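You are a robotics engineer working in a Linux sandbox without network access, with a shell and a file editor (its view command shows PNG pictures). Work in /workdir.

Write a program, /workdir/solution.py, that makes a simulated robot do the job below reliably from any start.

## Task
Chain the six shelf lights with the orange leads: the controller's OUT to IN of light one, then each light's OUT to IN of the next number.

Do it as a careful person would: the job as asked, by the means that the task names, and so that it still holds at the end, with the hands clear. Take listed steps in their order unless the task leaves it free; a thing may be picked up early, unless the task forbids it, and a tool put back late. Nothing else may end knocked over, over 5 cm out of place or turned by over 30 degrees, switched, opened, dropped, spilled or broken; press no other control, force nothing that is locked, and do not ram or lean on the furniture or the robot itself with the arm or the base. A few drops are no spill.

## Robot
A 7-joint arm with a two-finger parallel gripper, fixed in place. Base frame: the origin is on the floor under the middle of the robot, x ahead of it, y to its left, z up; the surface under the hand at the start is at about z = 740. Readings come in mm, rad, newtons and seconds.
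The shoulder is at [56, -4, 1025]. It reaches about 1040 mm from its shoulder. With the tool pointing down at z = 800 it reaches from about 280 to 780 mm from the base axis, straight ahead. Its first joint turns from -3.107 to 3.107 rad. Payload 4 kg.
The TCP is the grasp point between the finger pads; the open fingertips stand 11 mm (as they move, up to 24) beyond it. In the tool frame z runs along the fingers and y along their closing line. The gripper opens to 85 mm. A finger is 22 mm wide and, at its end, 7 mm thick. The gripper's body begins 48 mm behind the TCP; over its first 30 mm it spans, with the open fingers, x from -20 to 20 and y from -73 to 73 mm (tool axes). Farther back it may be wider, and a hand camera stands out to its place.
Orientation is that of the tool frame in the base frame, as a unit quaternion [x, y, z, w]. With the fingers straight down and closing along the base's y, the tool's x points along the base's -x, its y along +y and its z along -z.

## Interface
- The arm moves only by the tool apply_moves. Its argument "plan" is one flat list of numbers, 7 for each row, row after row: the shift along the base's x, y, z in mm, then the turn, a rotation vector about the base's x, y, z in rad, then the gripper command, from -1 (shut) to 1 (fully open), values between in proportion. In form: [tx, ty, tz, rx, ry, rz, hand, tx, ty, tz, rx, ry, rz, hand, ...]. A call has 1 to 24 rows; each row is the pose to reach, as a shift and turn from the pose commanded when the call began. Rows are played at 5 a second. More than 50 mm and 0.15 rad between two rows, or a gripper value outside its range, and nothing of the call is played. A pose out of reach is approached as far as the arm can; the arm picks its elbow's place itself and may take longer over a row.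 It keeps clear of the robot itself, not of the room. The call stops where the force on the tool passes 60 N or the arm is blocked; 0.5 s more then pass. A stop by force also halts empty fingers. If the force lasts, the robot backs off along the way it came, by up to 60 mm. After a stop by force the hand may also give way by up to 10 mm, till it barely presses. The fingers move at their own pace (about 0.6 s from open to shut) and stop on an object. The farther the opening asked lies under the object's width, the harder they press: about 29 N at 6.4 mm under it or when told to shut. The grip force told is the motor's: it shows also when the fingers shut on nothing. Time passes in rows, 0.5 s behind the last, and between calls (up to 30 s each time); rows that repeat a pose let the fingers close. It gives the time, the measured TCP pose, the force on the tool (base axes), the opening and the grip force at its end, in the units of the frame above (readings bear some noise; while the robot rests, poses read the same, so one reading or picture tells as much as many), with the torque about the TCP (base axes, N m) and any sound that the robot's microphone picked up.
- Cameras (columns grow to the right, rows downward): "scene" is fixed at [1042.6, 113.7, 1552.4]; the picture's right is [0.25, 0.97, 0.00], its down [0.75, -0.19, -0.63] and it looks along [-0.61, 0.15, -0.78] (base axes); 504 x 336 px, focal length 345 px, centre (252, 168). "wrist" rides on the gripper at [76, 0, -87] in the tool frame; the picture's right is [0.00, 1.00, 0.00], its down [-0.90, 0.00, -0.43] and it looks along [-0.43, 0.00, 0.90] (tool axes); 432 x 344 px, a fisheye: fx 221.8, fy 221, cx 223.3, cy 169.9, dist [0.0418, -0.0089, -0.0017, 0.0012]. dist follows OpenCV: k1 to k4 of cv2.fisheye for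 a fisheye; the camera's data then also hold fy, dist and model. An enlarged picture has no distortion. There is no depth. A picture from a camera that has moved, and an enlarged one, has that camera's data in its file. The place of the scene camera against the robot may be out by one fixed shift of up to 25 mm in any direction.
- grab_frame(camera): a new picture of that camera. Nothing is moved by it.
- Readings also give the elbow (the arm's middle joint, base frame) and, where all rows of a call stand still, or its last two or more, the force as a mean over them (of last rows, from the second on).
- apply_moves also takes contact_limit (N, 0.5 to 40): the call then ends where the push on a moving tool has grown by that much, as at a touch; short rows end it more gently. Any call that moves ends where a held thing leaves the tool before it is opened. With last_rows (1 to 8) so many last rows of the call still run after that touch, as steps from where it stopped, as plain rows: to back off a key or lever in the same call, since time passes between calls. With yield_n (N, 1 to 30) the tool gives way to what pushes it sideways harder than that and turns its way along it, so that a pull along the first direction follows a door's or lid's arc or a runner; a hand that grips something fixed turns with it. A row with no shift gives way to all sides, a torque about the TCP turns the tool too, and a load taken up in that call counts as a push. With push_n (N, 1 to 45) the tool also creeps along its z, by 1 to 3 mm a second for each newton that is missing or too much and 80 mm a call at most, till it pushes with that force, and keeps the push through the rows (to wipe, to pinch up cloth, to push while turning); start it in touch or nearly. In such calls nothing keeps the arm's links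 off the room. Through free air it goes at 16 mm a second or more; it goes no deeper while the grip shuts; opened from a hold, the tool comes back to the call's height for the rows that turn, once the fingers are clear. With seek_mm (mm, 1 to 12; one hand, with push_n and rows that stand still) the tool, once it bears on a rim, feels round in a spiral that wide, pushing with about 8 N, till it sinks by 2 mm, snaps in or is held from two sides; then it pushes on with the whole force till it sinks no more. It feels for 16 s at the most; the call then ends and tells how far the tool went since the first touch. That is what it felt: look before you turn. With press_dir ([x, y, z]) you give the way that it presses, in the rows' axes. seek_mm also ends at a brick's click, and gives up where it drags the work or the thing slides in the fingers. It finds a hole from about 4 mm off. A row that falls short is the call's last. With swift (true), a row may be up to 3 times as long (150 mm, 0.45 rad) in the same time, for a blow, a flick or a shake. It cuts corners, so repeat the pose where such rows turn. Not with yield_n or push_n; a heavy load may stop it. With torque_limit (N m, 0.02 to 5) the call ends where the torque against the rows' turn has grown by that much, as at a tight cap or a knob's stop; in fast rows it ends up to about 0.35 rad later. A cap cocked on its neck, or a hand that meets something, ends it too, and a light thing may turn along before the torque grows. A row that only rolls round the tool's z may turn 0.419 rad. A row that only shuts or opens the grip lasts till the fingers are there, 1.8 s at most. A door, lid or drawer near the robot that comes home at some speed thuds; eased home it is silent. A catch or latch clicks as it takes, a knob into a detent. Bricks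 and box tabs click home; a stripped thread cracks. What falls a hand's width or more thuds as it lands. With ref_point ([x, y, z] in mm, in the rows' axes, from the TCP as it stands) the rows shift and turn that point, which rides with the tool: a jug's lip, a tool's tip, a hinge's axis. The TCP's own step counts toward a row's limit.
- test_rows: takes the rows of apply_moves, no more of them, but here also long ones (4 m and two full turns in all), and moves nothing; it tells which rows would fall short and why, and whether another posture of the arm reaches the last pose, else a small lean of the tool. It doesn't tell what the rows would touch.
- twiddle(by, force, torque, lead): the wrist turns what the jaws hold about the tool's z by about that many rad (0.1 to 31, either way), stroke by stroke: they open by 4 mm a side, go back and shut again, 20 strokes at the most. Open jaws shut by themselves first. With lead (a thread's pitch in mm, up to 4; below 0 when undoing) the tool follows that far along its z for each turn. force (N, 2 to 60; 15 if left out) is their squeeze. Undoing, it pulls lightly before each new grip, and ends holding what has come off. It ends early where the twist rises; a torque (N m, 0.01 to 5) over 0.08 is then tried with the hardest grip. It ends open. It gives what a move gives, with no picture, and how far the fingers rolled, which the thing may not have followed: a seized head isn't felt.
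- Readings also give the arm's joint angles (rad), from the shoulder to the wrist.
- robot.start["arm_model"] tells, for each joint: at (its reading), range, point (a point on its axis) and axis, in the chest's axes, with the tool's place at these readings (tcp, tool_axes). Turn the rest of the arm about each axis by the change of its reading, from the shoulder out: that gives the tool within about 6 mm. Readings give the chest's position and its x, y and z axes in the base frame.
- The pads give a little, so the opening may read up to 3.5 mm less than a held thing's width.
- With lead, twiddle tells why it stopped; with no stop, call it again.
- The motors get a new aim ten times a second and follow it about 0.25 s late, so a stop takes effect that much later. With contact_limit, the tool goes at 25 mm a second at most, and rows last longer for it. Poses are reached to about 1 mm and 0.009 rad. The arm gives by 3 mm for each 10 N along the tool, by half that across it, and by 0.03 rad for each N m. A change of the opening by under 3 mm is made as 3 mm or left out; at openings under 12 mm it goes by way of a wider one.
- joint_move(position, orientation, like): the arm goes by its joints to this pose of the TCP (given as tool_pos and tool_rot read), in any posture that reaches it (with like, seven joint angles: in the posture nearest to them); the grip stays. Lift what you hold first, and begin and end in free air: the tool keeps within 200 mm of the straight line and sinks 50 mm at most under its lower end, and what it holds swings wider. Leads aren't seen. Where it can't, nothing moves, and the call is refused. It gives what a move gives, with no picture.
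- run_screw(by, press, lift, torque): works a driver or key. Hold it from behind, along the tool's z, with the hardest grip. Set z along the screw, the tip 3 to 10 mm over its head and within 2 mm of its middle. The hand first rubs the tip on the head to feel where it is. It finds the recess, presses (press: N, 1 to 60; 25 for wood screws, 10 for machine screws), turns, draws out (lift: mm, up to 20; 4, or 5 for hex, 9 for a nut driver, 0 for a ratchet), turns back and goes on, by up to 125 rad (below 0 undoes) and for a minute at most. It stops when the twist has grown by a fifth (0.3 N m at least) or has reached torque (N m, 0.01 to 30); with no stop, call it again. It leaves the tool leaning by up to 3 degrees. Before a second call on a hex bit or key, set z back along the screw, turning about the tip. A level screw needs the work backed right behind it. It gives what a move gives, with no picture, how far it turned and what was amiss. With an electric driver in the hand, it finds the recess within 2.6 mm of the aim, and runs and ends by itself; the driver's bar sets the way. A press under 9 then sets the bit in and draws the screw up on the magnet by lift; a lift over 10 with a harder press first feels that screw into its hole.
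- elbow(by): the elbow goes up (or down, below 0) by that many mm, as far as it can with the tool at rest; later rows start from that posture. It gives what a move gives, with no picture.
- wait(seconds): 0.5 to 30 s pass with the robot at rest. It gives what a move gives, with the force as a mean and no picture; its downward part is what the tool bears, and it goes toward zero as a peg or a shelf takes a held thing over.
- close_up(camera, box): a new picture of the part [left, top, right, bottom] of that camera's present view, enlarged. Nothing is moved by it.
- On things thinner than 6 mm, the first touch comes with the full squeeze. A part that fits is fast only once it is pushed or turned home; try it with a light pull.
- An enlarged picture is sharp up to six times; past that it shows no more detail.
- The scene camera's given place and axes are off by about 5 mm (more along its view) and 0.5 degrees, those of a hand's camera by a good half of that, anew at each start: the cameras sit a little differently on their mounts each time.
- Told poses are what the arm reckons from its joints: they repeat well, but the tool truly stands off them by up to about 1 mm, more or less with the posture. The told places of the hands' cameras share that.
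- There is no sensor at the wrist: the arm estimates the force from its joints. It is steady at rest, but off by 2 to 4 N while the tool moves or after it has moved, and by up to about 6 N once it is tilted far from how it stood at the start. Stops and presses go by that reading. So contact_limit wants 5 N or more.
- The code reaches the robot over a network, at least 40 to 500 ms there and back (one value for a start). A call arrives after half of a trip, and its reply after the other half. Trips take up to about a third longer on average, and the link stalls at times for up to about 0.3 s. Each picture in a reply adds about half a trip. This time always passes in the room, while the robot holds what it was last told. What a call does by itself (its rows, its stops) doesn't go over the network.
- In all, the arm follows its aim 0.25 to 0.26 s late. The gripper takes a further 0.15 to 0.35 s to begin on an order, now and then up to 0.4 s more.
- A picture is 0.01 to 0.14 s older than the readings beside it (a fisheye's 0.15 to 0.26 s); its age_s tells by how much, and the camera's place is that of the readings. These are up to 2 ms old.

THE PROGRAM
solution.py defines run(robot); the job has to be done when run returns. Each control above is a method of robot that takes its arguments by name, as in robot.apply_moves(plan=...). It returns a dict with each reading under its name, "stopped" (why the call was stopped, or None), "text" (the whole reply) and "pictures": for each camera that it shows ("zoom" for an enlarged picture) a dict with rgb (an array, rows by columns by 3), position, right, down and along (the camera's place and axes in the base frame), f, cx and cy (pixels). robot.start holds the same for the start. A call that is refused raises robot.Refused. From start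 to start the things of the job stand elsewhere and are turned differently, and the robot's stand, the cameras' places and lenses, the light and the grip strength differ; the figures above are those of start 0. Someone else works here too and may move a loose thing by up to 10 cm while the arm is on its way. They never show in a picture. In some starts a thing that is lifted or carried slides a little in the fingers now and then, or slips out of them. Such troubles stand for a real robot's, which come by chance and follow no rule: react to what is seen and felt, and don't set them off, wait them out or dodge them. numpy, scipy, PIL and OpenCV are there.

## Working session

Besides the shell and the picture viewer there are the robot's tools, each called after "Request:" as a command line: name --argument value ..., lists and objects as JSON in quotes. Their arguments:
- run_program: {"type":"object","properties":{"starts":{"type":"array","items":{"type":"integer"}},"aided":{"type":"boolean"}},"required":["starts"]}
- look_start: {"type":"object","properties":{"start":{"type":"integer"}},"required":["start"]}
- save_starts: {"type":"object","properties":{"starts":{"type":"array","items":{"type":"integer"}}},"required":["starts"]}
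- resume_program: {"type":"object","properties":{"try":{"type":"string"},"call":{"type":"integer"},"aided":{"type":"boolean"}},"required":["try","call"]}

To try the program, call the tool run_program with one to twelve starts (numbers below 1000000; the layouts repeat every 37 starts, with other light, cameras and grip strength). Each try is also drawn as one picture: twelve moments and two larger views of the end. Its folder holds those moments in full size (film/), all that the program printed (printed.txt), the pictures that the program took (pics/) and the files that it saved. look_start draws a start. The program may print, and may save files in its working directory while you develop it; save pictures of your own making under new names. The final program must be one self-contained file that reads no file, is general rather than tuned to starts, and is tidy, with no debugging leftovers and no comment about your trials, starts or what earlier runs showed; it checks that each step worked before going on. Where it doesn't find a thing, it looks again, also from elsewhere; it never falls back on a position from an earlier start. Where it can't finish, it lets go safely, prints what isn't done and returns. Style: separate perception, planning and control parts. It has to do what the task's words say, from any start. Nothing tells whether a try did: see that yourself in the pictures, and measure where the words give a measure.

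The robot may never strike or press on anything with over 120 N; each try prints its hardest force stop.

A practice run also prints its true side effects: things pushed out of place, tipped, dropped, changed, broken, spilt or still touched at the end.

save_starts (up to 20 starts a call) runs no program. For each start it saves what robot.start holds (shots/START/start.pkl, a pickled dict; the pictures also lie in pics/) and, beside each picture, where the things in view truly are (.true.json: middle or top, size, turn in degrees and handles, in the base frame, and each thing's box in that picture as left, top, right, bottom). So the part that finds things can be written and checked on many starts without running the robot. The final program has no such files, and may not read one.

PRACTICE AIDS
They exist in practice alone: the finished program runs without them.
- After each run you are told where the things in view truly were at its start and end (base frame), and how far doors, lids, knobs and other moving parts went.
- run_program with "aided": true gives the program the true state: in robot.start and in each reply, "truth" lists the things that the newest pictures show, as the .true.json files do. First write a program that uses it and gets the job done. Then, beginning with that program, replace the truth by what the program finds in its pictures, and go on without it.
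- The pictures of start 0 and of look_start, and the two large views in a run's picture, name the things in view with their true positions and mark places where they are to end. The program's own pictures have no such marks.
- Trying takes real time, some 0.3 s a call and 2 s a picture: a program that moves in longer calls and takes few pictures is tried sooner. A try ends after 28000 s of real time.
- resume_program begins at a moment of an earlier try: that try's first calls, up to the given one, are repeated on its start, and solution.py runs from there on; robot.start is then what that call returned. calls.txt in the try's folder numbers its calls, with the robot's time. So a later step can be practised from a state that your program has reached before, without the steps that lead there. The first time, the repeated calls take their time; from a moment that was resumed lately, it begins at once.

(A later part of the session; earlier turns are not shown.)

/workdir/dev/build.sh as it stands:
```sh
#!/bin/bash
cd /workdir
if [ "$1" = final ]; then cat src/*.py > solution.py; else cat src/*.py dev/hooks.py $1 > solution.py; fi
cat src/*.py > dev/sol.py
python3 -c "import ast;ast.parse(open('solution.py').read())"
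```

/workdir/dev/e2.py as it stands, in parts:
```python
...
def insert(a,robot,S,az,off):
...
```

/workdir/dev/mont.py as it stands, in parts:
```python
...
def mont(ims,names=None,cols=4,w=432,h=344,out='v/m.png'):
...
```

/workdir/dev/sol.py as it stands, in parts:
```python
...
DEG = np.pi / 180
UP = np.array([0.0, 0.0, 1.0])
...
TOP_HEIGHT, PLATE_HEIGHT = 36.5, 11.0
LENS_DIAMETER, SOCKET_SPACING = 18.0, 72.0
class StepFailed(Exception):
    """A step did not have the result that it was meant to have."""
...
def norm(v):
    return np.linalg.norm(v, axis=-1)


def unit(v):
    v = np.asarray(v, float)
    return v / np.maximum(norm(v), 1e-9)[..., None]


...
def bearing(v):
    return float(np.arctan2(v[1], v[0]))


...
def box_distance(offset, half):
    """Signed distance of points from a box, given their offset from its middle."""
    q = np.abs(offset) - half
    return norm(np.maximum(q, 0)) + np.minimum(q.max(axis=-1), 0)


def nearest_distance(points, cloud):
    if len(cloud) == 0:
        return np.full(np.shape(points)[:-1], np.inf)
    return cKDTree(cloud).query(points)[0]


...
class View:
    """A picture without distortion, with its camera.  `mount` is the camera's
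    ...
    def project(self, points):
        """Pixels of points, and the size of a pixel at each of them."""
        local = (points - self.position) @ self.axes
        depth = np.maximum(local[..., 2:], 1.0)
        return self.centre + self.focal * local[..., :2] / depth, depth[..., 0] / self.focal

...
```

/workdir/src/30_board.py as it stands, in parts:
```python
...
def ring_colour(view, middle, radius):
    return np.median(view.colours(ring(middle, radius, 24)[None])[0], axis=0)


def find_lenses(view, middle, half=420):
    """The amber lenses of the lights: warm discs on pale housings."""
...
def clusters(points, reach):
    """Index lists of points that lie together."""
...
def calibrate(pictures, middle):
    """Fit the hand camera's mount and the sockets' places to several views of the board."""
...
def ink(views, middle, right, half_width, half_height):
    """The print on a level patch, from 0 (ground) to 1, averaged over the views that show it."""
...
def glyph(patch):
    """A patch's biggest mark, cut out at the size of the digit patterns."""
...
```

```bash
cd /workdir && cat src/30_board.py src/50_reach.py src/60_arm.py
```

```text
# --------------------------------------------------------------------------
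# Perception: the board
# --------------------------------------------------------------------------

def warmth(rgb):
    return (rgb[..., 0] - rgb[..., 2]) / (rgb[..., 0] + rgb[..., 2] + 20)


def redness(rgb):
    return (rgb[..., 0] - rgb[..., 1]) / (rgb[..., 0] + rgb[..., 1] + 20)


def rough_board_place(view):
    """Where orange and blue crowd together in the scene picture, or None."""
    grid = plan_grid(UP * (SURFACE_GUESS + TOP_HEIGHT / 2), heading(0), 1100, 1100, 2.5)
    rgb = view.colours(grid)

    def density(mask, reach):
        return ndimage.gaussian_filter(cv2.resize(mask.astype(np.float32), (110, 110), interpolation=cv2.INTER_AREA), reach / 20)

    orange = (redness(rgb) > 0.15) & (warmth(rgb) > 0.33)
    blue = (warmth(rgb) < -0.12) & (rgb[..., 2] > 1.15 * rgb[..., 1])
    score = density(orange, 130) * np.sqrt(density(blue, 110))
    if score.max() < 1e-4:
        return None
    row, column = np.unravel_index(score.argmax(), score.shape)
    return grid[8 * row + 4, 8 * column + 4] + UP * TOP_HEIGHT / 2


def round_blobs(mask, smallest, largest):
    """Column, row and diameter of the round blobs in a mask."""
    count, labels, stats, _ = cv2.connectedComponentsWithStats(mask.astype(np.uint8), connectivity=4)
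    for label in range(1, count):
        x, y, width, height, area = stats[label]
        diameter = 2 * np.sqrt(area / np.pi)
        if smallest <= diameter <= largest and max(width, height) < 1.5 * diameter:
            rows, columns = np.nonzero(labels[y:y + height, x:x + width] == label)
            spreads = np.linalg.eigvalsh(np.cov(columns, rows))
            if spreads[1] < 1.7 * spreads[0] and spreads.sum() < 1.12 * diameter ** 2 / 8:
                yield x + columns.mean(), y + rows.mean(), diameter


def ring_colour(view, middle, radius):
    return np.median(view.colours(ring(middle, radius, 24)[None])[0], axis=0)


def find_lenses(view, middle, half=420):
    """The amber lenses of the lights: warm discs on pale housings."""
    grid = plan_grid(middle, heading(0), half, half, 1.0)
    warm = cv2.GaussianBlur(warmth(view.colours(grid)), (0, 0), 1.0)
    lenses = []
    for threshold in (0.35, 0.25, 0.45, 0.15):
        for x, y, _ in round_blobs(ndimage.binary_fill_holes(warm > threshold), 0.78 * LENS_DIAMETER, 1.3 * LENS_DIAMETER):
            point = grid_point(grid, x, y)
            around = ring_colour(view, point, 0.8 * LENS_DIAMETER)
            pale = abs(warmth(around)) < 0.15 and around[2] > 1.4 * ring_colour(view, point, 5)[2]
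            if pale and nearest_distance(point, lenses) > LENS_DIAMETER:
                lenses.append(point)
    return lenses


def find_holes(view, middle, half=290, pitch=0.5):
    """Pixels of the sockets: small dark discs on a pale ground."""
    grid = plan_grid(middle, heading(0), half, half, pitch)
    grey = cv2.GaussianBlur(view.colours(grid).min(axis=2), (0, 0), 0.4 / pitch)
    ground = cv2.morphologyEx(grey, cv2.MORPH_CLOSE, disc(13 / pitch))
    depth = ground - grey
    deepest = cv2.dilate(depth, disc(7 / pitch))
    mask = (depth > 0.45 * deepest) & (deepest > 0.14 * ground) & (ground > 0.45 * np.percentile(ground, 99.5))
    holes = [grid_point(grid, x, y) for x, y, _ in round_blobs(filled_spots(mask, pitch), 6 / pitch, 11.8 / pitch)]
    holes = [h for h in holes if abs(warmth(ring_colour(view, h, 2))) < 0.25
             and ring_colour(view, h, 1.5).sum() < 0.88 * ring_colour(view, h, 8).sum()]
    return view.project(np.reshape(holes, (-1, 3)))[0]


def filled_spots(mask, pitch):
    """Close the bright line that a socket's metal rim draws inside of its dark spot."""
    return cv2.morphologyEx(mask.astype(np.uint8), cv2.MORPH_CLOSE, disc(2.5 / pitch))


def clusters(points, reach):
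    """Index lists of points that lie together."""
    groups = []
    for i, point in enumerate(points):
        group = next((g for g in groups if norm(points[g].mean(axis=0) - point) < reach), None)
        if group is None:
            groups.append([i])
        else:
            group.append(i)
    return groups


def calibrate(pictures, middle):
    """Fit the hand camera's mount and the sockets' places to several views of the board."""
    views = [View(p) for p in pictures]
    sightings = [(k, pixel) for k, view in enumerate(views) for pixel in find_holes(view, middle)]
    places = np.array([views[k].on_level(pixel, middle[2]) for k, pixel in sightings])
    groups = [g for g in clusters(places, 13) if len(g) >= 2]
    if len(groups) < 8:
        raise StepFailed("too few sockets are in view")
    seen = [(n, *sightings[i]) for n, group in enumerate(groups) for i in group]
    hole = np.array([n for n, _, _ in seen])
    eyes, axes = np.array([views[k].position for _, k, _ in seen]), np.array([views[k].axes for _, k, _ in seen])
    local_rays = np.array([views[k].rays(pixel) @ views[k].axes for _, k, pixel in seen])

    def holes_of(x):
        return np.column_stack([x[7:].reshape(-1, 2), np.full(len(groups), x[6])])

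    def misses(x):
        return np.cross(holes_of(x)[hole] - eyes - axes @ x[:3], np.einsum("nij,nj->ni", axes @ turn(x[3:6]), local_rays))

    guess = np.r_[np.zeros(6), middle[2], np.ravel([places[g].mean(axis=0)[:2] for g in groups])]
    trusted = np.ones(len(seen), bool)
    for _ in range(2):
        guess = least_squares(lambda x: np.r_[misses(x)[trusted].ravel(), x[:3] * 0.15, x[3:6] * 90], guess,
                              loss="soft_l1", f_scale=0.5, x_scale="jac").x
        trusted = norm(misses(guess)) < 1.3
    support = np.bincount(hole[trusted], minlength=len(groups))
    return guess[:6], holes_of(guess)[support >= 2]


def ink(views, middle, right, half_width, half_height):
    """The print on a level patch, from 0 (ground) to 1, averaged over the views that show it."""
    grid = plan_grid(middle, right, half_width, half_height, 0.5)
    patches = []
    for view in views:
        grey = view.colours(grid).mean(axis=2)
        darkest, ground = np.percentile(grey, [3, 70])
        if grey.min() > 3 and darkest < 0.9 * ground:
            patches.append((view.project(middle)[1], np.clip((ground - grey) / (ground - darkest), 0, 1)))
    if not patches:
        raise StepFailed("a label cannot be read")
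    return np.mean([patch for _, patch in sorted(patches, key=lambda p: p[0])[:3]], axis=0)


def glyph(patch):
    """A patch's biggest mark, cut out at the size of the digit patterns."""
    labels, count = ndimage.label(patch > 0.45)
    rows, columns = ndimage.find_objects(labels)[np.bincount(labels.ravel())[1:].argmax()]
    height = rows.stop - rows.start
    middle = ((columns.start + columns.stop - 1) / 2, (rows.start + rows.stop - 1) / 2)
    cut = cv2.getRectSubPix(patch.astype(np.float32), (round(height * 7 / 11), height), middle)
    return cv2.resize(cut, (7, 11), interpolation=cv2.INTER_AREA)


# --------------------------------------------------------------------------
# Planning: reach and viewpoints
# --------------------------------------------------------------------------

def reach_margin(pose):
    """How far a pose lies inside of the arm's reach with the elbow up, in mm."""
    arm = pose.position - WRIST_TO_TCP * pose.axes[:, 2] - SHOULDER
    span = norm(arm)
    margin = min(UPPER_ARM + FOREARM - 8 - span, span - 290)
    if margin < 0:
        return margin
    along = (span ** 2 + UPPER_ARM ** 2 - FOREARM ** 2) / (2 * span)
    lift = unit(UP - unit(arm) * arm[2] / span)
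    elbow = unit(arm) * along + lift * np.sqrt(UPPER_ARM ** 2 - along ** 2)
    bend = np.arccos(np.clip(unit(arm - elbow) @ pose.axes[:, 2], -1, 1))
    return min(margin, 200 * (WRIST_BEND_LIMIT - bend))


def aiming_pose(eye, target, azimuth):
    """The hand camera at `eye`, with the target amid the part of its view that is free of fingers."""
    ahead, aside, rise = turn(-UP * azimuth) @ unit(target - eye)
    return Pose.placing(CAMERA_AT, eye, azimuth, np.arcsin(ahead) + CAMERA_PITCH - 16 * DEG, np.arctan2(aside, -rise))


def viewpoints(target, eye_height, count=3, spread=22 * DEG, phase=0.0, twists=(0.0,)):
    """Poses on a cone round a target; the cone leans toward the robot as far as reach demands."""
    out, best = outward(target), []
    for lean in np.array([0, 4, -4, 8, -8, 12, -12, 16, -16, 20, 24, 28, 32, 36, 40, 44]) * DEG:
        poses = []
        for i in range(count):
            across = heading(phase + np.pi + 2 * np.pi * i / count) * [0.8, 1, 0]
            way = turn(UP * out) @ turn([0, -lean, 0]) @ (UP + np.tan(spread) * across)
            eye = target + way * (eye_height - target[2]) / way[2]
            pose = aiming_pose(eye, target, out + twists[i % len(twists)])
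            if reach_margin(pose) > 10 and norm(level(pose.position)) > 270:
                poses.append(pose)
        best = max(best, poses, key=len)
        if len(best) == count:
            break
    return best


def ring(middle, radius, count=12):
    return np.array([middle + radius * heading(2 * np.pi * i / count) for i in range(count)])


# --------------------------------------------------------------------------
# Control: arm and camera
# --------------------------------------------------------------------------

class Arm:
    """Moves the tool along lists of poses and keeps the newest readings."""

    MAX_ROWS = 24

    def __init__(self, robot):
        self.robot = robot
        self.opening = FULL_GAP
        start = robot.start
        self.note(start, outward(np.array(start["tool_pos"])) + start["joint angles"][6])

    def note(self, reply, azimuth_near):
        self.reply = reply
        axes = Rotation.from_quat(reply["tool_rot"]).as_matrix()
        self.pose = Pose.from_axes(reply["tool_pos"], axes, azimuth_near)
        self.gap = reply["finger_gap"]
        self.force = np.array(reply["ft_force"], float)
        return reply

    def rows(self, poses):
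        rows, last = [], np.zeros(3)
        for pose in poses:
            short = Rotation.from_matrix(pose.axes @ self.pose.axes.T).as_rotvec()
            last = min(short, short - 2 * np.pi * unit(short), key=lambda w: norm(w - last))
            rows.append([*(pose.position - self.pose.position), *last, 2 * self.opening / FULL_GAP - 1])
        return np.round(rows, 4)

    def play(self, poses, **options):
        reply = self.robot.apply_moves(plan=self.rows(poses).ravel().tolist(), **options)
        return self.note(reply, (self.pose.azimuth + poses[-1].azimuth) / 2)

    def follow(self, poses, step=35.0, settle=0, **options):
        """Go through the poses; tell whether the last one was reached."""
        todo = densify([self.pose, *poses], step, 0.115) + [poses[-1]] * settle
        while todo:
            turns = norm(self.rows(todo[:self.MAX_ROWS])[:, 3:6])
            count = int(np.argmax(turns > 1.8)) or len(turns)
            reply = self.play(todo[:count], **options)
            if reply["stopped"] or not self.is_at(todo[count - 1]):
                return False
            todo = todo[count:]
        return True

    def is_at(self, pose):
        angle = Rotation.from_matrix(pose.axes @ self.pose.axes.T).magnitude()
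        return norm(pose.position - self.pose.position) < 8 and angle < 0.03

    def can_follow(self, poses):
        for coarseness in (1, 1.5, 2, 3, 5, 100):
            dense = densify([self.pose, *poses], 250 * coarseness, 0.35 * coarseness)
            if len(dense) <= self.MAX_ROWS:
                break
        try:
            return "would fall short" not in self.robot.test_rows(plan=self.rows(dense).ravel().tolist())["text"]
        except self.robot.Refused:
            return False

    def set_opening(self, opening):
        if opening != self.opening:
            self.opening = opening
            self.play([self.pose] * 2)

    def reposture(self, pose):
        """Go to a pose in free air by the joints, ending with the elbow up."""
        base = outward(pose.position)
        posture = [base, 0.6, 0.0, 1.4, 0.0, 1.1, float(np.clip(pose.azimuth - base, -3, 3))]
        try:
            reply = self.robot.joint_move(position=pose.position.tolist(), like=posture,
                                          orientation=Rotation.from_matrix(pose.axes).as_quat().tolist())
        except self.robot.Refused:
            return False
        self.note(reply, pose.azimuth)
        return self.is_at(pose)

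    def travel(self, pose, settle=0):
        """Move the empty hand between poses that are high above the work."""
        if self.can_follow([pose]) and self.follow([pose], settle=settle):
            return True
        return self.reposture(pose) and self.follow([pose], settle=settle)


class HandCamera:
    """Takes enlarged pictures of chosen places with the camera on the hand."""

    FREE_VIEW = np.array([[-1.0, -0.88], [1.0, 0.15]])

    def __init__(self, arm):
        self.arm = arm
        self.lens = arm.robot.grab_frame(camera="wrist")["pictures"]["wrist"]
        self.mount, self.white = np.zeros(6), np.ones(3)
        told = View(self.lens)
        self.place, self.axes = arm.pose.to_tool(told.position), arm.pose.axes.T @ told.axes

    def slopes(self, points):
        local = (self.arm.pose.to_tool(points) - self.place) @ self.axes - self.mount[:3]
        return local[..., :2] / np.maximum(local[..., 2:], 1.0)

    def square(self, middle, half):
        corners = fisheye_pixels(self.lens, middle + half * np.array([[-1, -1], [1, -1], [-1, 1], [1, 1]]))
        xs, ys = np.sort(np.clip(corners, 0, self.lens["rgb"].shape[1::-1]), axis=0).T
        box = [int(xs[1]), int(ys[1]), int(np.ceil(xs[2])), int(np.ceil(ys[2]))]
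        return self.arm.robot.close_up(camera="wrist", box=box)["pictures"]["zoom"]

    def detail(self, point, radius):
        """A view of what lies within a radius of a point, fingers and all."""
        depth = (self.arm.pose.to_tool(point) - self.place) @ self.axes[:, 2]
        return View(self.square(self.slopes(point), radius / depth), self.mount, self.white)

    def cover(self, points):
        """A view of the given points, as far as the open fingers leave them free."""
        slopes = self.slopes(points)
        low, high = np.clip([slopes.min(axis=0), slopes.max(axis=0)], *self.FREE_VIEW)
        width, height = np.maximum(high - low, 0.2)
        count = 2 if width > max(0.9, 1.2 * height) else 1
        half = max(width / count + 0.04, height) / 2
        middle = (low + high) / 2
        shifts = (np.arange(count) - (count - 1) / 2) * width / count
        picture = stitch([self.square(middle + [shift, 0], half) for shift in shifts])
        last_row = int(picture["cy"] + picture["f"] * self.FREE_VIEW[1, 1])
        return View({**picture, "rgb": picture["rgb"][:max(last_row, 8)]}, self.mount, self.white)

    def tour(self, poses, points):
        """Views of the given points from each of the poses that can be reached."""
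        self.arm.opening = FULL_GAP
        return [self.cover(points) for pose in poses if self.arm.travel(pose, settle=2)]
```

```bash
cd /workdir && cat dev/e7.py dev/t5.py dev/mont.py; cat shots/0/pics/000_scene.true.json | head -80
```

```text
import pickle,time
def run(robot):
    t0=time.time()
    arm=Arm(robot); cam=HandCamera(arm)
    scene=View(robot.start['pictures']['scene'])
    mid=rough_board_place(scene)
    px=scene.project(ring(mid,380))[0]; lo=np.maximum(px.min(0),0); hi=np.minimum(px.max(0),[504,336])
    sv=View(robot.close_up(camera='scene',box=[int(v) for v in (*lo,*hi)])['pictures']['zoom'])
    L=find_lenses(sv,mid); print(len(L))
    if L: mid=np.mean(L,0)
    out={'scene':sv.picture,'mid':mid}
    P=viewpoints(mid,1090,6,24*DEG,0,np.array([0,-100,-100,0,100,100])*DEG)
    print(len(P))
    V=cam.tour(P,ring(mid,215)); out['cal']=[v.picture for v in V]; print(len(V),arm.reply['time'])
    out['fingers']=cam.detail(arm.pose.position,60).picture; out['fpose']=(arm.pose.position,arm.pose.axes,arm.gap)
    u=heading(-45*DEG)
    out['sur']=[]
    for m in (mid-u*60-np.cross(UP,u)*60,mid+u*330):
        m=m-UP*36
        P=viewpoints(m,1140,3,20*DEG); V=cam.tour(P,ring(m,280)); out['sur'].append([v.picture for v in V]); print(len(P),len(V),arm.reply['time'],arm.reply['joint angles'])
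    pickle.dump(out,open('out.pkl','wb'))
    print(time.time()-t0)
import sys,pickle,json,time; sys.path.insert(0,'dev')
from sol import *
from mont import mont
np.set_printoptions(precision=2,suppress=True,linewidth=200)
I=[];G={k:[] for k in range(1,7)}
for i in (0,1,2,3,7,10,11):
    o=pickle.load(open(f'runs/010_start{i}/out.pkl','rb'))
    t0=time.time(); m,H=calibrate(o['cal'],o['mid']); 
    V=[View(p,m) for p in o['cal']]
    L=np.array([l for v in V for l in find_lenses(v,np.r_[o['mid'][:2],H[0,2]+2])]); L=np.array([L[g].mean(0) for g in clusters(L,12)])
    u=np.linalg.svd(L-L.mean(0))[2][0]; u*=np.sign(u[0]); w=np.cross(UP,u)
    L=sorted(L,key=lambda l:(l-L.mean(0))@(u+10*w)); O=L[0]-u*36
    # fingers
    v=View(o['fingers'],m); p,R,gap=o['fpose']; P=Pose.from_axes(p,R,0)
    g=np.stack(np.meshgrid([11.],np.arange(-56,56,.1),np.arange(20,-6,-.1),indexing='ij'),-1)[0].transpose(1,0,2)
    im=v.colours(P.to_base(g)); I.append(im.astype(np.uint8))
    col=lambda a,b: 20-.1*(np.abs(np.diff(cv2.GaussianBlur(im[:,a:b].mean(1),(1,9),2),axis=0)).sum(1)[30:150].argmax()+30.5)
    row=np.abs(np.diff(cv2.GaussianBlur(im[110:150].mean(0),(1,9),2),axis=0)).sum(1)
    print(i,m[:3],m[3:]/DEG,len(H),round(H[0,2],2),round(time.time()-t0,1),'tip',round(col(75,110),1),round(col(1010,1045),1),'y',round(row[20:90].argmax()*.1-54+.05,1),round(row[1030:1100].argmax()*.1+47.05,1),gap)
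    print('   ',sorted([(round((h-O)@u),round((h-O)@w)) for h in H],key=lambda a:(a[1]>40,a[0])),[(round((h-O)@u),round((h-O)@w)) for h in L])
    for l,n in zip(L,(2,4,5,1,3,6)):
        l=l-UP*2; G[n].append(glyph(ink(V,l-w*25,u,12,13)))
    if i==11:
        big=V[2].colours(plan_grid(O-UP*2+u*170+w*70,u,230,160,.5)).astype(np.uint8); pickle.dump((O,u,w,m),open('v/b11.pkl','wb'))
for r in range(11): print('    "'+' '.join(''.join(str(int(min(9,x*10))) for x in np.mean(G[n],0)[r]) for n in G)+'",')
g=np.vstack([np.hstack([np.pad(x,1) for x in G[n]]) for n in G]); g=cv2.resize((g*255).astype(np.uint8),(400,big.shape[0]),interpolation=0)
cv2.imwrite('v/m.png',np.hstack([big[...,::-1],np.dstack([g]*3),cv2.resize(np.vstack(I),(400,big.shape[0]))[...,::-1]]))
import sys,pickle,cv2,numpy as np
def mont(ims,names=None,cols=4,w=432,h=344,out='v/m.png'):
    T=[]
    for i,im in enumerate(ims):
        s=min(w/im.shape[1],h/im.shape[0]); im=cv2.resize(im,None,fx=s,fy=s,interpolation=cv2.INTER_AREA if s<1 else cv2.INTER_CUBIC)[:h,:w]
        t=np.zeros((h,w,3),np.uint8); t[:im.shape[0],:im.shape[1]]=im
        if names: cv2.putText(t,str(names[i]),(3,14),0,.5,(255,255,0),1)
        T.append(t)
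    while len(T)%cols: T.append(T[0]*0)
    cv2.imwrite(out,np.vstack([np.hstack(T[i:i+cols]) for i in range(0,len(T),cols)])[...,::-1])
if __name__=='__main__':
    L=pickle.load(open(sys.argv[1]+'/log.pkl','rb'))
    idx=eval(sys.argv[2]) if len(sys.argv)>2 else range(len(L))
    mont([L[i]['rgb'] for i in idx],[f"{i} {L[i]['name']}" for i in idx],cols=int(sys.argv[3]) if len(sys.argv)>3 else 4)
{"time_s": 0.0, "things": [{"name": "orange lead", "centre": [291.0, 507.0, 744.0], "corners": [[371.0, 603.0, 746.0], [371.0, 603.0, 746.0], [212.0, 410.0, 746.0], [212.0, 410.0, 746.0]], "top_z": 746.0, "box": [276, 117, 346, 140]}, {"name": "orange plug", "centre": [199.0, 395.0, 746.0], "size": [12.0, 12.0, 44.0], "yaw": -39.0, "tilt": 90, "foot_top_z": [740.0, 752.0], "box": [265, 113, 276, 119]}, {"name": "orange plug", "centre": [383.0, 618.0, 746.0], "size": [12.0, 12.0, 44.0], "yaw": -39.0, "tilt": 90, "foot_top_z": [740.0, 752.0], "box": [346, 138, 359, 145]}, {"name": "orange lead", "centre": [331.0, 235.0, 744.0], "corners": [[250.0, 331.0, 746.0], [250.0, 331.0, 746.0], [411.0, 139.0, 746.0], [411.0, 139.0, 746.0]], "top_z": 746.0, "box": [207, 129, 256, 176]}, {"name": "orange plug", "centre": [424.0, 124.0, 746.0], "size": [12.0, 12.0, 44.0], "yaw": 40.0, "tilt": 90, "foot_top_z": [740.0, 752.0], "box": [197, 176, 208, 186]}, {"name": "orange plug", "centre": [238.0, 346.0, 746.0], "size": [12.0, 12.0, 44.0], "yaw": 40.0, "tilt": 90, "foot_top_z": [740.0, 752.0], "box": [255, 122, 263, 130]}, {"name": "orange lead", "centre": [367.0, 261.0, 744.0], "corners": [[453.0, 171.0, 746.0], [281.0, 352.0, 746.0], [281.0, 352.0, 746.0], [453.0, 171.0, 746.0]], "top_z": 746.0, "box": [220, 134, 265, 185]}, {"name": "orange plug", "centre": [467.0, 157.0, 746.0], "size": [12.0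, 12.0, 44.0], "yaw": 44.0, "tilt": 90, "foot_top_z": [740.0, 752.0], "box": [211, 185, 221, 196]}, {"name": "orange plug", "centre": [267.0, 366.0, 746.0], "size": [12.0, 12.0, 44.0], "yaw": 44.0, "tilt": 90, "foot_top_z": [740.0, 752.0], "box": [264, 126, 271, 134]}, {"name": "orange lead", "centre": [397.0, 282.0, 744.0], "corners": [[483.0, 191.0, 746.0], [312.0, 373.0, 746.0], [312.0, 373.0, 746.0], [483.0, 191.0, 746.0]], "top_z": 746.0, "box": [229, 140, 273, 192]}, {"name": "orange plug", "centre": [496.0, 176.0, 746.0], "size": [12.0, 12.0, 44.0], "yaw": 43.0, "tilt": 90, "foot_top_z": [740.0, 752.0], "box": [220, 191, 230, 203]}, {"name": "orange plug", "centre": [298.0, 388.0, 746.0], "size": [12.0, 12.0, 44.0], "yaw": 43.0, "tilt": 90, "foot_top_z": [740.0, 752.0], "box": [272, 132, 280, 141]}, {"name": "orange lead", "centre": [658.0, 202.0, 744.0], "corners": [[749.0, 288.0, 746.0], [749.0, 288.0, 746.0], [567.0, 117.0, 746.0], [567.0, 117.0, 746.0]], "top_z": 746.0, "box": [208, 223, 289, 271]}, {"name": "orange plug", "centre": [553.0, 103.0, 746.0], "size": [12.0, 12.0, 44.0], "yaw": -47.0, "tilt": 90, "foot_top_z": [740.0, 752.0], "box": [195, 215, 209, 224]}, {"name": "orange plug", "centre": [763.0, 302.0, 746.0], "size": [12.0, 12.0, 44.0], "yaw": -47.0, "tilt": 90, "foot_top_z": [740.0, 752.0], "box": [288, 270, 305, 281]}, {"name": "orange lead", "centre": [780.0, 233.0, 744.0], "corners": [[824.0, 350.0, 746.0], [824.0, 350.0, 746.0], [737.0, 116.0, 746.0], [737.0, 116.0, 746.0]], "top_z": 746.0, "box": [220, 283, 324, 296]}]}
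```

View /workdir/start0/pics/000_scene.png

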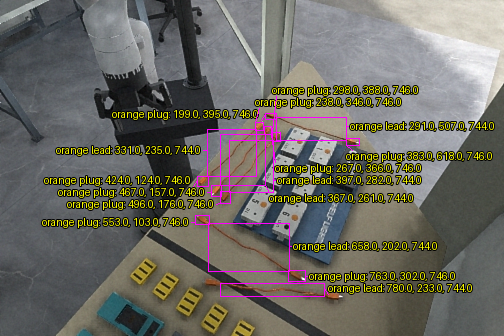

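```bash
cd /workdir && cat > dev/t6.py <<'E'
import sys,pickle; sys.path.insert(0,'dev')
from sol import *
from mont import mont
o=pickle.load(open('runs/010_start3/out.pkl','rb'))
P=o['cal'][:2]+o['sur'][0][:2]+o['sur'][1][:2]
print([p['rgb'].shape for p in P],[p['f'] for p in P])
mont([p['rgb'] for p in P],cols=2,w=800,h=440)
E
python3 dev/t6.py
```

```text
[(397, 432, 3), (434, 734, 3), (433, 728, 3), (433, 732, 3), (433, 730, 3), (433, 719, 3)] [342.9, 419.9, 419.2, 418.4, 476.1, 417.8]
```

View /workdir/v/m.png

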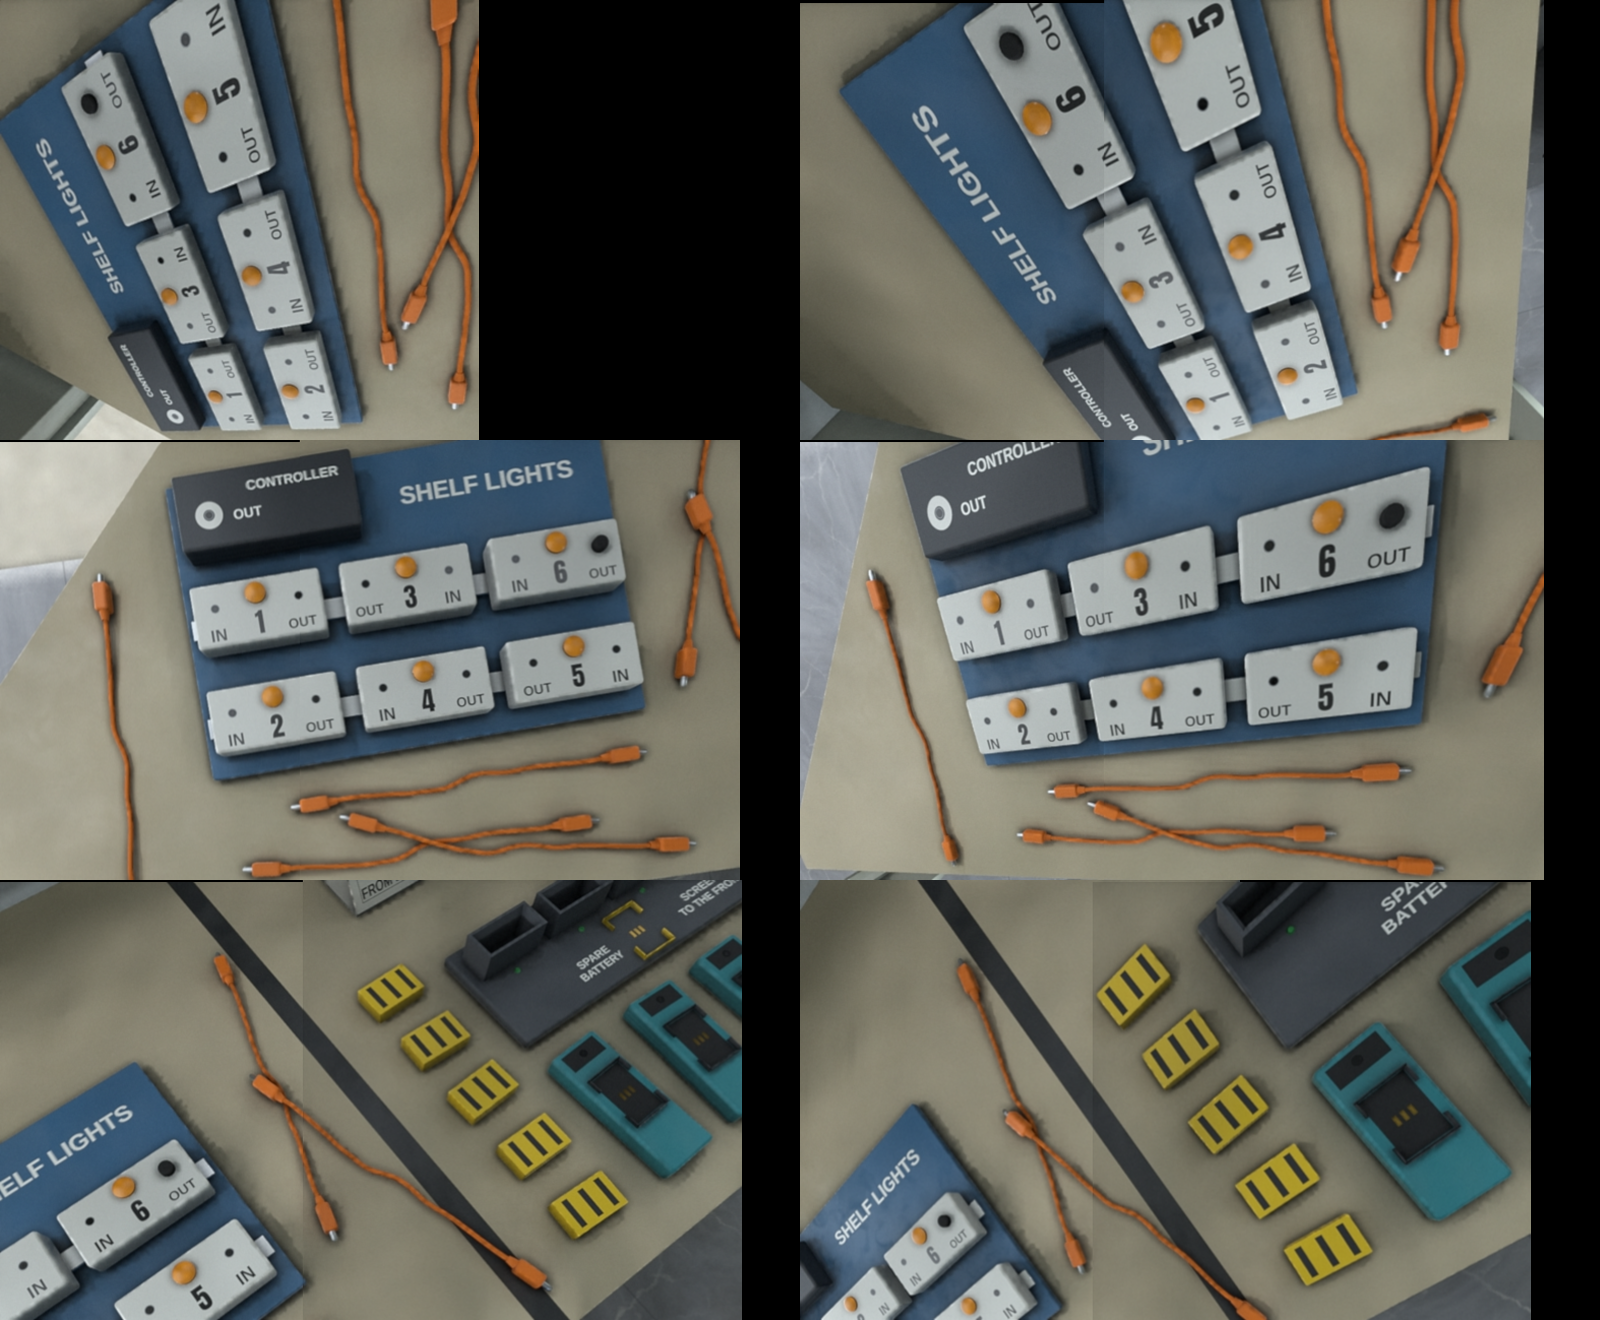

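```bash
cd /workdir && cat dev/lib0.py; python3 - <<'E'
import pickle
L=pickle.load(open('runs/005_start0/log.pkl','rb')) if __import__('os').path.exists('runs/005_start0/log.pkl') else None
import os; print(os.listdir('runs'))
if L:
    for t in L[-1]['truth']: print(t)
E
```

```text
import numpy as np, pickle, cv2, time
from scipy.spatial.transform import Rotation as Rot
np.set_printoptions(precision=2,suppress=True,linewidth=160)
UP=np.array([0,0,1.])
def unit(v): v=np.asarray(v,float); return v/np.linalg.norm(v)
def heading(a): return np.array([np.cos(a),np.sin(a),0])
def frame(az,tilt):
    "tool x heads to az; tilt>0 swings z toward az (camera on top)"
    h=heading(az); z=h*np.sin(tilt)-UP*np.cos(tilt); x=h*np.cos(tilt)+UP*np.sin(tilt)
    return np.column_stack([x,np.cross(z,x),z])
def proj(c,p):
    d=np.asarray(p,float)-c['position']; z=d@c['along']; x=d@c['right']; y=d@c['down']
    if c.get('model')=='fisheye':
        r=np.hypot(x,y); th=np.arctan2(r,z); k=c['dist']
        s=th*(1+k[0]*th**2+k[1]*th**4+k[2]*th**6+k[3]*th**8)/np.maximum(r,1e-9)
        return np.stack([c['cx']+c['f']*x*s,c['cy']+c['fy']*y*s],-1)
    return np.stack([c['cx']+c['f']*x/z,c['cy']+c['f']*y/z],-1)
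def ray(c,u):
    u=np.asarray(u,float)
    return ((u[...,0:1]-c['cx'])/c['f'])*c['right']+((u[...,1:2]-c['cy'])/c['f'])*c['down']+c['along']
def onz(c,u,z):
    d=ray(c,u); return c['position']+d*((z-c['position'][2])/d[...,2:3])
class Arm:
    def __init__(s,robot):
        s.r=robot; s.take(robot.start); s.gap=85. if s.last['finger_force']<5 else 0; s.log=[]
        s.scene=robot.start['pictures'].get('scene') or robot.grab_frame(camera='scene')['pictures']['scene']
    def take(s,r):
        s.last=r; s.p=np.array(r['tool_pos']); s.R=Rot.from_quat(r['tool_rot']).as_matrix(); s.q=np.array(r['joint angles']); return r
    def say(s,tag):
        r=s.last; print(tag,r['time'],s.p,'F',r['ft_force'],'gap',r['finger_gap'],r['finger_force'],'q',s.q,r['stopped'],[l for l in r['text'].split('\n') if l.split(':')[0] not in ('time','tool_pos','tool_rot','ft_force','moment','finger_gap','finger_force','joint angles','elbow','chest position','chest axes',"joints allow a turn about the tool's z of")])
    def go(s,p=None,R=None,gap=None,step=35,turn=.13,hold=0,tag=None,**kw):
        p=s.p if p is None else np.array(p,float); R=s.R if R is None else R
        if gap is not None: s.gap=gap
        while True:
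            d=p-s.p; w=Rot.from_matrix(R@s.R.T).as_rotvec()
            n=max(1,int(np.ceil(max(np.linalg.norm(d)/step,np.linalg.norm(w)/turn))))
            ts=[i/n for i in range(1,n+1)]+[1]*hold
            plan=[float(v) for t in ts[:24] for v in (*(d*t),*(w*t),s.gap/42.5-1)]
            r=s.take(s.r.apply_moves(plan=plan,**kw))
            if n<=24 or r['stopped']: break
        if tag or r['stopped']: s.say(tag)
        return r
    def rows(s,rows,tag=None,**kw):
        plan=[float(v) for r in rows for v in (*r,*[0]*(6-len(r)),s.gap/42.5-1)]
        r=s.take(s.r.apply_moves(plan=plan,**kw))
        if tag or r['stopped']: s.say(tag)
        return r
    def grip(s,gap,tag=None):
        s.gap=gap; return s.rows([[0,0,0]]*2,tag)
    def zoom(s,box,name=''):
        c=s.r.close_up(camera='wrist',box=[float(b) for b in box]); s.truth=c.get('truth'); c=c['pictures']['zoom']; c.update(p=s.p,R=s.R,name=name,truth=s.truth); s.log.append(c); return c
    def wrist(s,name=''):
        c=s.r.grab_frame(camera='wrist'); s.truth=c.get('truth'); c=c['pictures']['wrist']; c.update(p=s.p,R=s.R,name=name,truth=s.truth); s.log.append(c); return c
    def szoom(s,p,half,name=''):
        u=proj(s.scene,p); h=s.scene['f']*half/((np.array(p)-s.scene['position'])@s.scene['along'])
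        c=s.r.close_up(camera='scene',box=[float(v) for v in (max(0,u[0]-h*1.5),max(0,u[1]-h),min(504,u[0]+h*1.5),min(336,u[1]+h))]); s.truth=c.get('truth'); c=c['pictures']['zoom']; c.update(p=s.p,R=s.R,name=name,truth=s.truth); s.log.append(c); return c
    def save(s): pickle.dump(s.log,open('log.pkl','wb'))
def run(robot):
    a=Arm(robot)
    try: main(a,robot)
    finally: a.save()
['010_start7', '008_start0', '003_start10', '003_start5', '007_start8', '002_start0', '010_start10', '003_start0', '006_start0', '009_start0', '010_start2', '003_start8', '003_start2', '003_start7', '007_start3', '003_start4', '010_start3', '003_start1', '003_start6', '010_start0', '004_start0', '007_start5', '003_start11', '003_start9', '010_start11', '010_start1', '005_start0', '003_start3']
{'name': 'orange lead', 'centre': [291.0, 507.0, 744.0], 'corners': [[371.0, 603.0, 746.0], [371.0, 603.0, 746.0], [212.0, 410.0, 746.0], [212.0, 410.0, 746.0]], 'top_z': 746.0}
{'name': 'orange plug', 'centre': [199.0, 395.0, 746.0], 'size': [12.0, 12.0, 44.0], 'yaw': -39.0, 'tilt': 90, 'foot_top_z': [740.0, 752.0]}
{'name': 'orange plug', 'centre': [383.0, 618.0, 746.0], 'size': [12.0, 12.0, 44.0], 'yaw': -39.0, 'tilt': 90, 'foot_top_z': [740.0, 752.0]}
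{'name': 'orange lead', 'centre': [331.0, 235.0, 744.0], 'corners': [[250.0, 331.0, 746.0], [250.0, 331.0, 746.0], [411.0, 139.0, 746.0], [411.0, 139.0, 746.0]], 'top_z': 746.0}
{'name': 'orange plug', 'centre': [424.0, 124.0, 746.0], 'size': [12.0, 12.0, 44.0], 'yaw': 40.0, 'tilt': 90, 'foot_top_z': [740.0, 752.0]}
{'name': 'orange plug', 'centre': [238.0, 346.0, 746.0], 'size': [12.0, 12.0, 44.0], 'yaw': 40.0, 'tilt': 90, 'foot_top_z': [740.0, 752.0]}
{'name': 'orange lead', 'centre': [367.0, 261.0, 744.0], 'corners': [[453.0, 171.0, 746.0], [281.0, 352.0, 746.0], [281.0, 352.0, 746.0], [453.0, 171.0, 746.0]], 'top_z': 746.0}
{'name': 'orange plug', 'centre': [467.0, 157.0, 746.0], 'size': [12.0, 12.0, 44.0], 'yaw': 44.0, 'tilt': 90, 'foot_top_z': [740.0, 752.0]}
{'name': 'orange plug', 'centre': [267.0, 366.0, 746.0], 'size': [12.0, 12.0, 44.0], 'yaw': 44.0, 'tilt': 90, 'foot_top_z': [740.0, 752.0]}
{'name': 'orange lead', 'centre': [367.0, 424.0, 826.0], 'corners': [[435.0, 373.0, 809.0], [293.0, 449.0, 778.0], [280.0, 442.0, 766.0], [435.0, 373.0, 814.0]], 'top_z': 858.0}
{'name': 'orange plug', 'centre': [435.0, 373.0, 789.0], 'size': [12.0, 12.0, 44.0], 'yaw': 43.0, 'tilt': 1, 'foot_top_z': [768.0, 811.0]}
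{'name': 'orange plug', 'centre': [267.0, 433.0, 754.0], 'size': [12.0, 12.0, 44.0], 'yaw': 86.0, 'tilt': 53, 'foot_top_z': [734.0, 774.0]}
{'name': 'orange lead', 'centre': [658.0, 202.0, 744.0], 'corners': [[749.0, 288.0, 746.0], [749.0, 288.0, 746.0], [567.0, 117.0, 746.0], [567.0, 117.0, 746.0]], 'top_z': 746.0}
{'name': 'orange plug', 'centre': [553.0, 103.0, 746.0], 'size': [12.0, 12.0, 44.0], 'yaw': -47.0, 'tilt': 90, 'foot_top_z': [740.0, 752.0]}
{'name': 'orange plug', 'centre': [763.0, 302.0, 746.0], 'size': [12.0, 12.0, 44.0], 'yaw': -47.0, 'tilt': 90, 'foot_top_z': [740.0, 752.0]}
{'name': 'orange lead', 'centre': [780.0, 233.0, 744.0], 'corners': [[824.0, 350.0, 746.0], [824.0, 350.0, 746.0], [737.0, 116.0, 746.0], [737.0, 116.0, 746.0]], 'top_z': 746.0}
```

```bash
cd /workdir && cat >> src/30_board.py <<'E'
DIGIT_ROWS = [
    "0015820 0378730 0378730 0047760 1688861 0278730",
    "0179930 1898981 1798981 0069970 1898861 0798981",
    "0279930 2982893 1872793 0188970 1872110 1981682",
    "0018930 3971793 0112792 0385970 1886630 2981120",
    "0008930 0222982 0007971 0583970 1898971 2985630",
    "0008930 0005960 0006971 0762970 1542792 2998981",
    "0008930 0039710 0111892 2852970 0110793 2982893",
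    "0008930 0288200 2861793 3965982 2751793 2981793",
    "0008930 0795110 2972792 4999994 3972782 2982892",
    "0008930 2999882 1798971 1224981 2898971 0798981",
    "0006820 2788872 0378730 0002760 0378730 0278730",
]
DIGITS = np.array([[[int(c) for c in word] for word in row.split()] for row in DIGIT_ROWS]).transpose(1, 0, 2)


class Board:
    """The lights and the controller.  `inputs` and `outputs` hold the sockets
    by the light's number; the controller's is output 0."""

    def __init__(self, lenses, right, inputs, outputs):
        self.lenses, self.inputs, self.outputs = np.array(lenses), inputs, outputs
        self.middle = self.lenses.mean(axis=0)
        self.axes = np.column_stack([right, np.cross(UP, right), UP])
        self.top = self.middle[2]
        self.table = self.top - TOP_HEIGHT
        housings = [self.local(lens) + [[-56, -40, -TOP_HEIGHT], [56, 14, 0]] for lens in lenses]
        housings.append(self.local(outputs[0]) + [[-26, -28, -TOP_HEIGHT], [128, 38, 0]])
        corners = np.concatenate(housings)
        plate = np.array([corners.min(axis=0) - [5, 10, 0], corners.max(axis=0) + [8, 0, PLATE_HEIGHT - TOP_HEIGHT]])
        self.boxes = np.array([plate, *housings])

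    def local(self, points):
        return (points - self.middle) @ self.axes

    def clearance(self, points):
        """Distance of points from the board and the table."""
        local = self.local(points)
        distance = points[..., 2] - self.table
        for low, high in self.boxes:
            distance = np.minimum(distance, box_distance(local - (low + high) / 2, (high - low) / 2))
        return distance

    def distance_beside(self, points):
        """How far points lie outside of the board's outline."""
        low, high = self.boxes[0, :, :2]
        return box_distance(self.local(points)[..., :2] - (low + high) / 2, (high - low) / 2)

    @property
    def links(self):
        """The pairs of sockets that are to be joined, in their order."""
        return [(self.outputs[n - 1], self.inputs[n]) for n in sorted(self.inputs)]


def read_board(views, holes):
    """Tell the sockets apart by the numbers and words that are printed beside them."""
    seen = np.array([lens for view in views for lens in find_lenses(view, holes.mean(axis=0) + 2 * UP, 300)])
    lenses = [np.median(seen[group], axis=0) - 2 * UP for group in clusters(seen, 12)]
    beside = [np.flatnonzero(np.abs(norm(holes - lens) - SOCKET_SPACING / 2 - 1) < 5) for lens in lenses]
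    lights = [(lens, holes[near]) for lens, near in zip(lenses, beside) if len(near)]
    whole = [(lens, pair) for lens, pair in lights if len(pair) == 2]
    if len(lights) != len(DIGITS) or not whole:
        raise StepFailed("not all six lights are in view")
    roughly = np.cross(sum(lens - pair.mean(axis=0) for lens, pair in whole), UP)
    right = unit(sum((a - b) * np.sign((a - b) @ roughly) for _, (a, b) in whole))
    away = np.cross(UP, right)

    marks = [glyph(ink(views, lens - 25 * away, right, 12, 13)).ravel() for lens, _ in lights]
    likeness = np.corrcoef(marks, DIGITS.reshape(len(DIGITS), -1))[:len(marks), len(marks):]
    order, digits = linear_sum_assignment(-likeness)
    if likeness[order, digits].min() < 0.6:
        raise StepFailed("a light's number cannot be read")

    def word_width(place):
        return np.ptp(np.flatnonzero(ink(views, place - 31 * away, right, 16, 6).max(axis=0) > 0.55))

    inputs, outputs = {}, {}
    for (lens, sockets), digit in zip(lights, digits):
        out_side = max((-right, right), key=lambda side: word_width(lens + side * SOCKET_SPACING / 2))
        for socket in sockets:
            (outputs if (socket - lens) @ out_side > 0 else inputs)[digit + 1] = socket

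    def darkness_around(hole):
        shades = [[ring_colour(view, hole, radius).sum() for radius in (8, 17)] for view in views]
        return np.median([1 - outer / inner for inner, outer in shades if outer > 0] or [0])

    apart = [hole for hole in holes if nearest_distance(hole, [lens for lens, _ in lights]) > 50]
    if apart and darkness_around(max(apart, key=darkness_around)) > 0.35:
        outputs[0] = max(apart, key=darkness_around)
    if not all(n + 1 in inputs and n in outputs for n in range(len(DIGITS))):
        raise StepFailed("not all sockets are in view")
    return Board([lens for lens, _ in lights], right, inputs, outputs)


def white_of(views, board):
    """The camera's colour cast, taken from the lights' pale housings."""
    shades = np.array([ring_colour(view, socket, 9) for view in views for socket in board.inputs.values()])
    shades = shades[shades.min(axis=1) > 20]
    return np.median(shades / shades.mean(axis=1, keepdims=True), axis=0)


E
cat > dev/t7.py <<'E'
import sys,pickle,json,time; sys.path.insert(0,'dev')
from sol import *
np.set_printoptions(precision=2,suppress=True,linewidth=200)
for i in (0,1,2,3,7,10,11):
    o=pickle.load(open(f'runs/010_start{i}/out.pkl','rb'))
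    t0=time.time(); m,H=calibrate(o['cal'],o['mid']); 
    V=[View(p,m) for p in o['cal']]
    b=read_board(V,H); w=white_of(V,b)
    O=b.inputs[2]
    print(i,round(time.time()-t0,1),w,round(bearing(b.axes[:,0])/DEG,1),O,[(tuple(((a-O)@b.axes)[:2].round().astype(int).tolist()),tuple(((c-O)@b.axes)[:2].round().astype(int).tolist())) for a,c in b.links])
    pickle.dump((m,w,(b.lenses,b.axes[:,0],b.inputs,b.outputs)),open(f'runs/010_start{i}/board.pkl','wb'))
    if i==3:
        v=View(o['sur'][0][0],m); im=cv2.resize(v.rgb.astype(np.uint8),None,fx=2,fy=2)
        for lo,hi in b.boxes:
            c=np.array([[lo[0],lo[1],hi[2]],[hi[0],lo[1],hi[2]],[hi[0],hi[1],hi[2]],[lo[0],hi[1],hi[2]]])@b.axes.T+b.middle
            cv2.polylines(im,[np.round(v.project(c)[0]*2+.5).astype(np.int32)],True,(255,0,0))
        cv2.imwrite('v/m.png',im[...,::-1])
E
dev/build.sh && python3 dev/t7.py
```

```text
0 2.6 [0.99 1.01 1.  ] -40.6 [336.47 458.37 776.08] [((8, 170), (0, 90)), ((72, 90), (0, 0)), ((72, 0), (201, 90)), ((130, 90), (130, 0)), ((201, 0), (331, 0)), ((259, 0), (259, 90))]
1 2.3 [1.01 1.01 0.98] -45.1 [399.51 463.5  776.39] [((8, 169), (0, 90)), ((72, 90), (0, 0)), ((72, 0), (201, 90)), ((129, 90), (129, 0)), ((201, 0), (331, 0)), ((259, 0), (259, 90))]
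2 2.0 [1.04 1.   0.96] -45.0 [362.59 500.26 776.41] [((8, 171), (0, 90)), ((72, 90), (0, 0)), ((72, 0), (203, 91)), ((131, 90), (131, 0)), ((203, 0), (334, 0)), ((261, 0), (261, 91))]
3 2.0 [0.98 1.02 1.01] -43.3 [435.42 423.98 777.83] [((8, 170), (0, 90)), ((72, 90), (0, 0)), ((72, 0), (202, 90)), ((130, 90), (130, 0)), ((202, 0), (332, 0)), ((260, 0), (260, 90))]
7 2.6 [1.02 1.   0.98] -43.7 [346.85 545.68 776.74] [((8, 169), (0, 89)), ((72, 89), (0, 0)), ((72, 0), (201, 89)), ((129, 89), (129, 0)), ((201, 0), (330, 0)), ((258, 0), (258, 89))]
10 2.4 [0.96 1.01 1.03] -41.2 [369.51 363.69 776.86] [((8, 170), (0, 90)), ((72, 90), (0, 0)), ((72, 0), (202, 90)), ((130, 90), (130, 0)), ((202, 0), (333, 0)), ((261, 0), (261, 90))]
11 2.1 [1.01 1.   0.99] -45.4 [456.92 468.18 776.55] [((8, 170), (0, 90)), ((72, 90), (0, 0)), ((72, 0), (202, 90)), ((130, 90), (130, 0)), ((202, 0), (332, 0)), ((260, 0), (260, 90))]/workdir/dev/sol.py:480: RuntimeWarning: divide by zero encountered in scalar divide
  return np.median([1 - outer / inner for inner, outer in shades if outer > 0] or [0])
```

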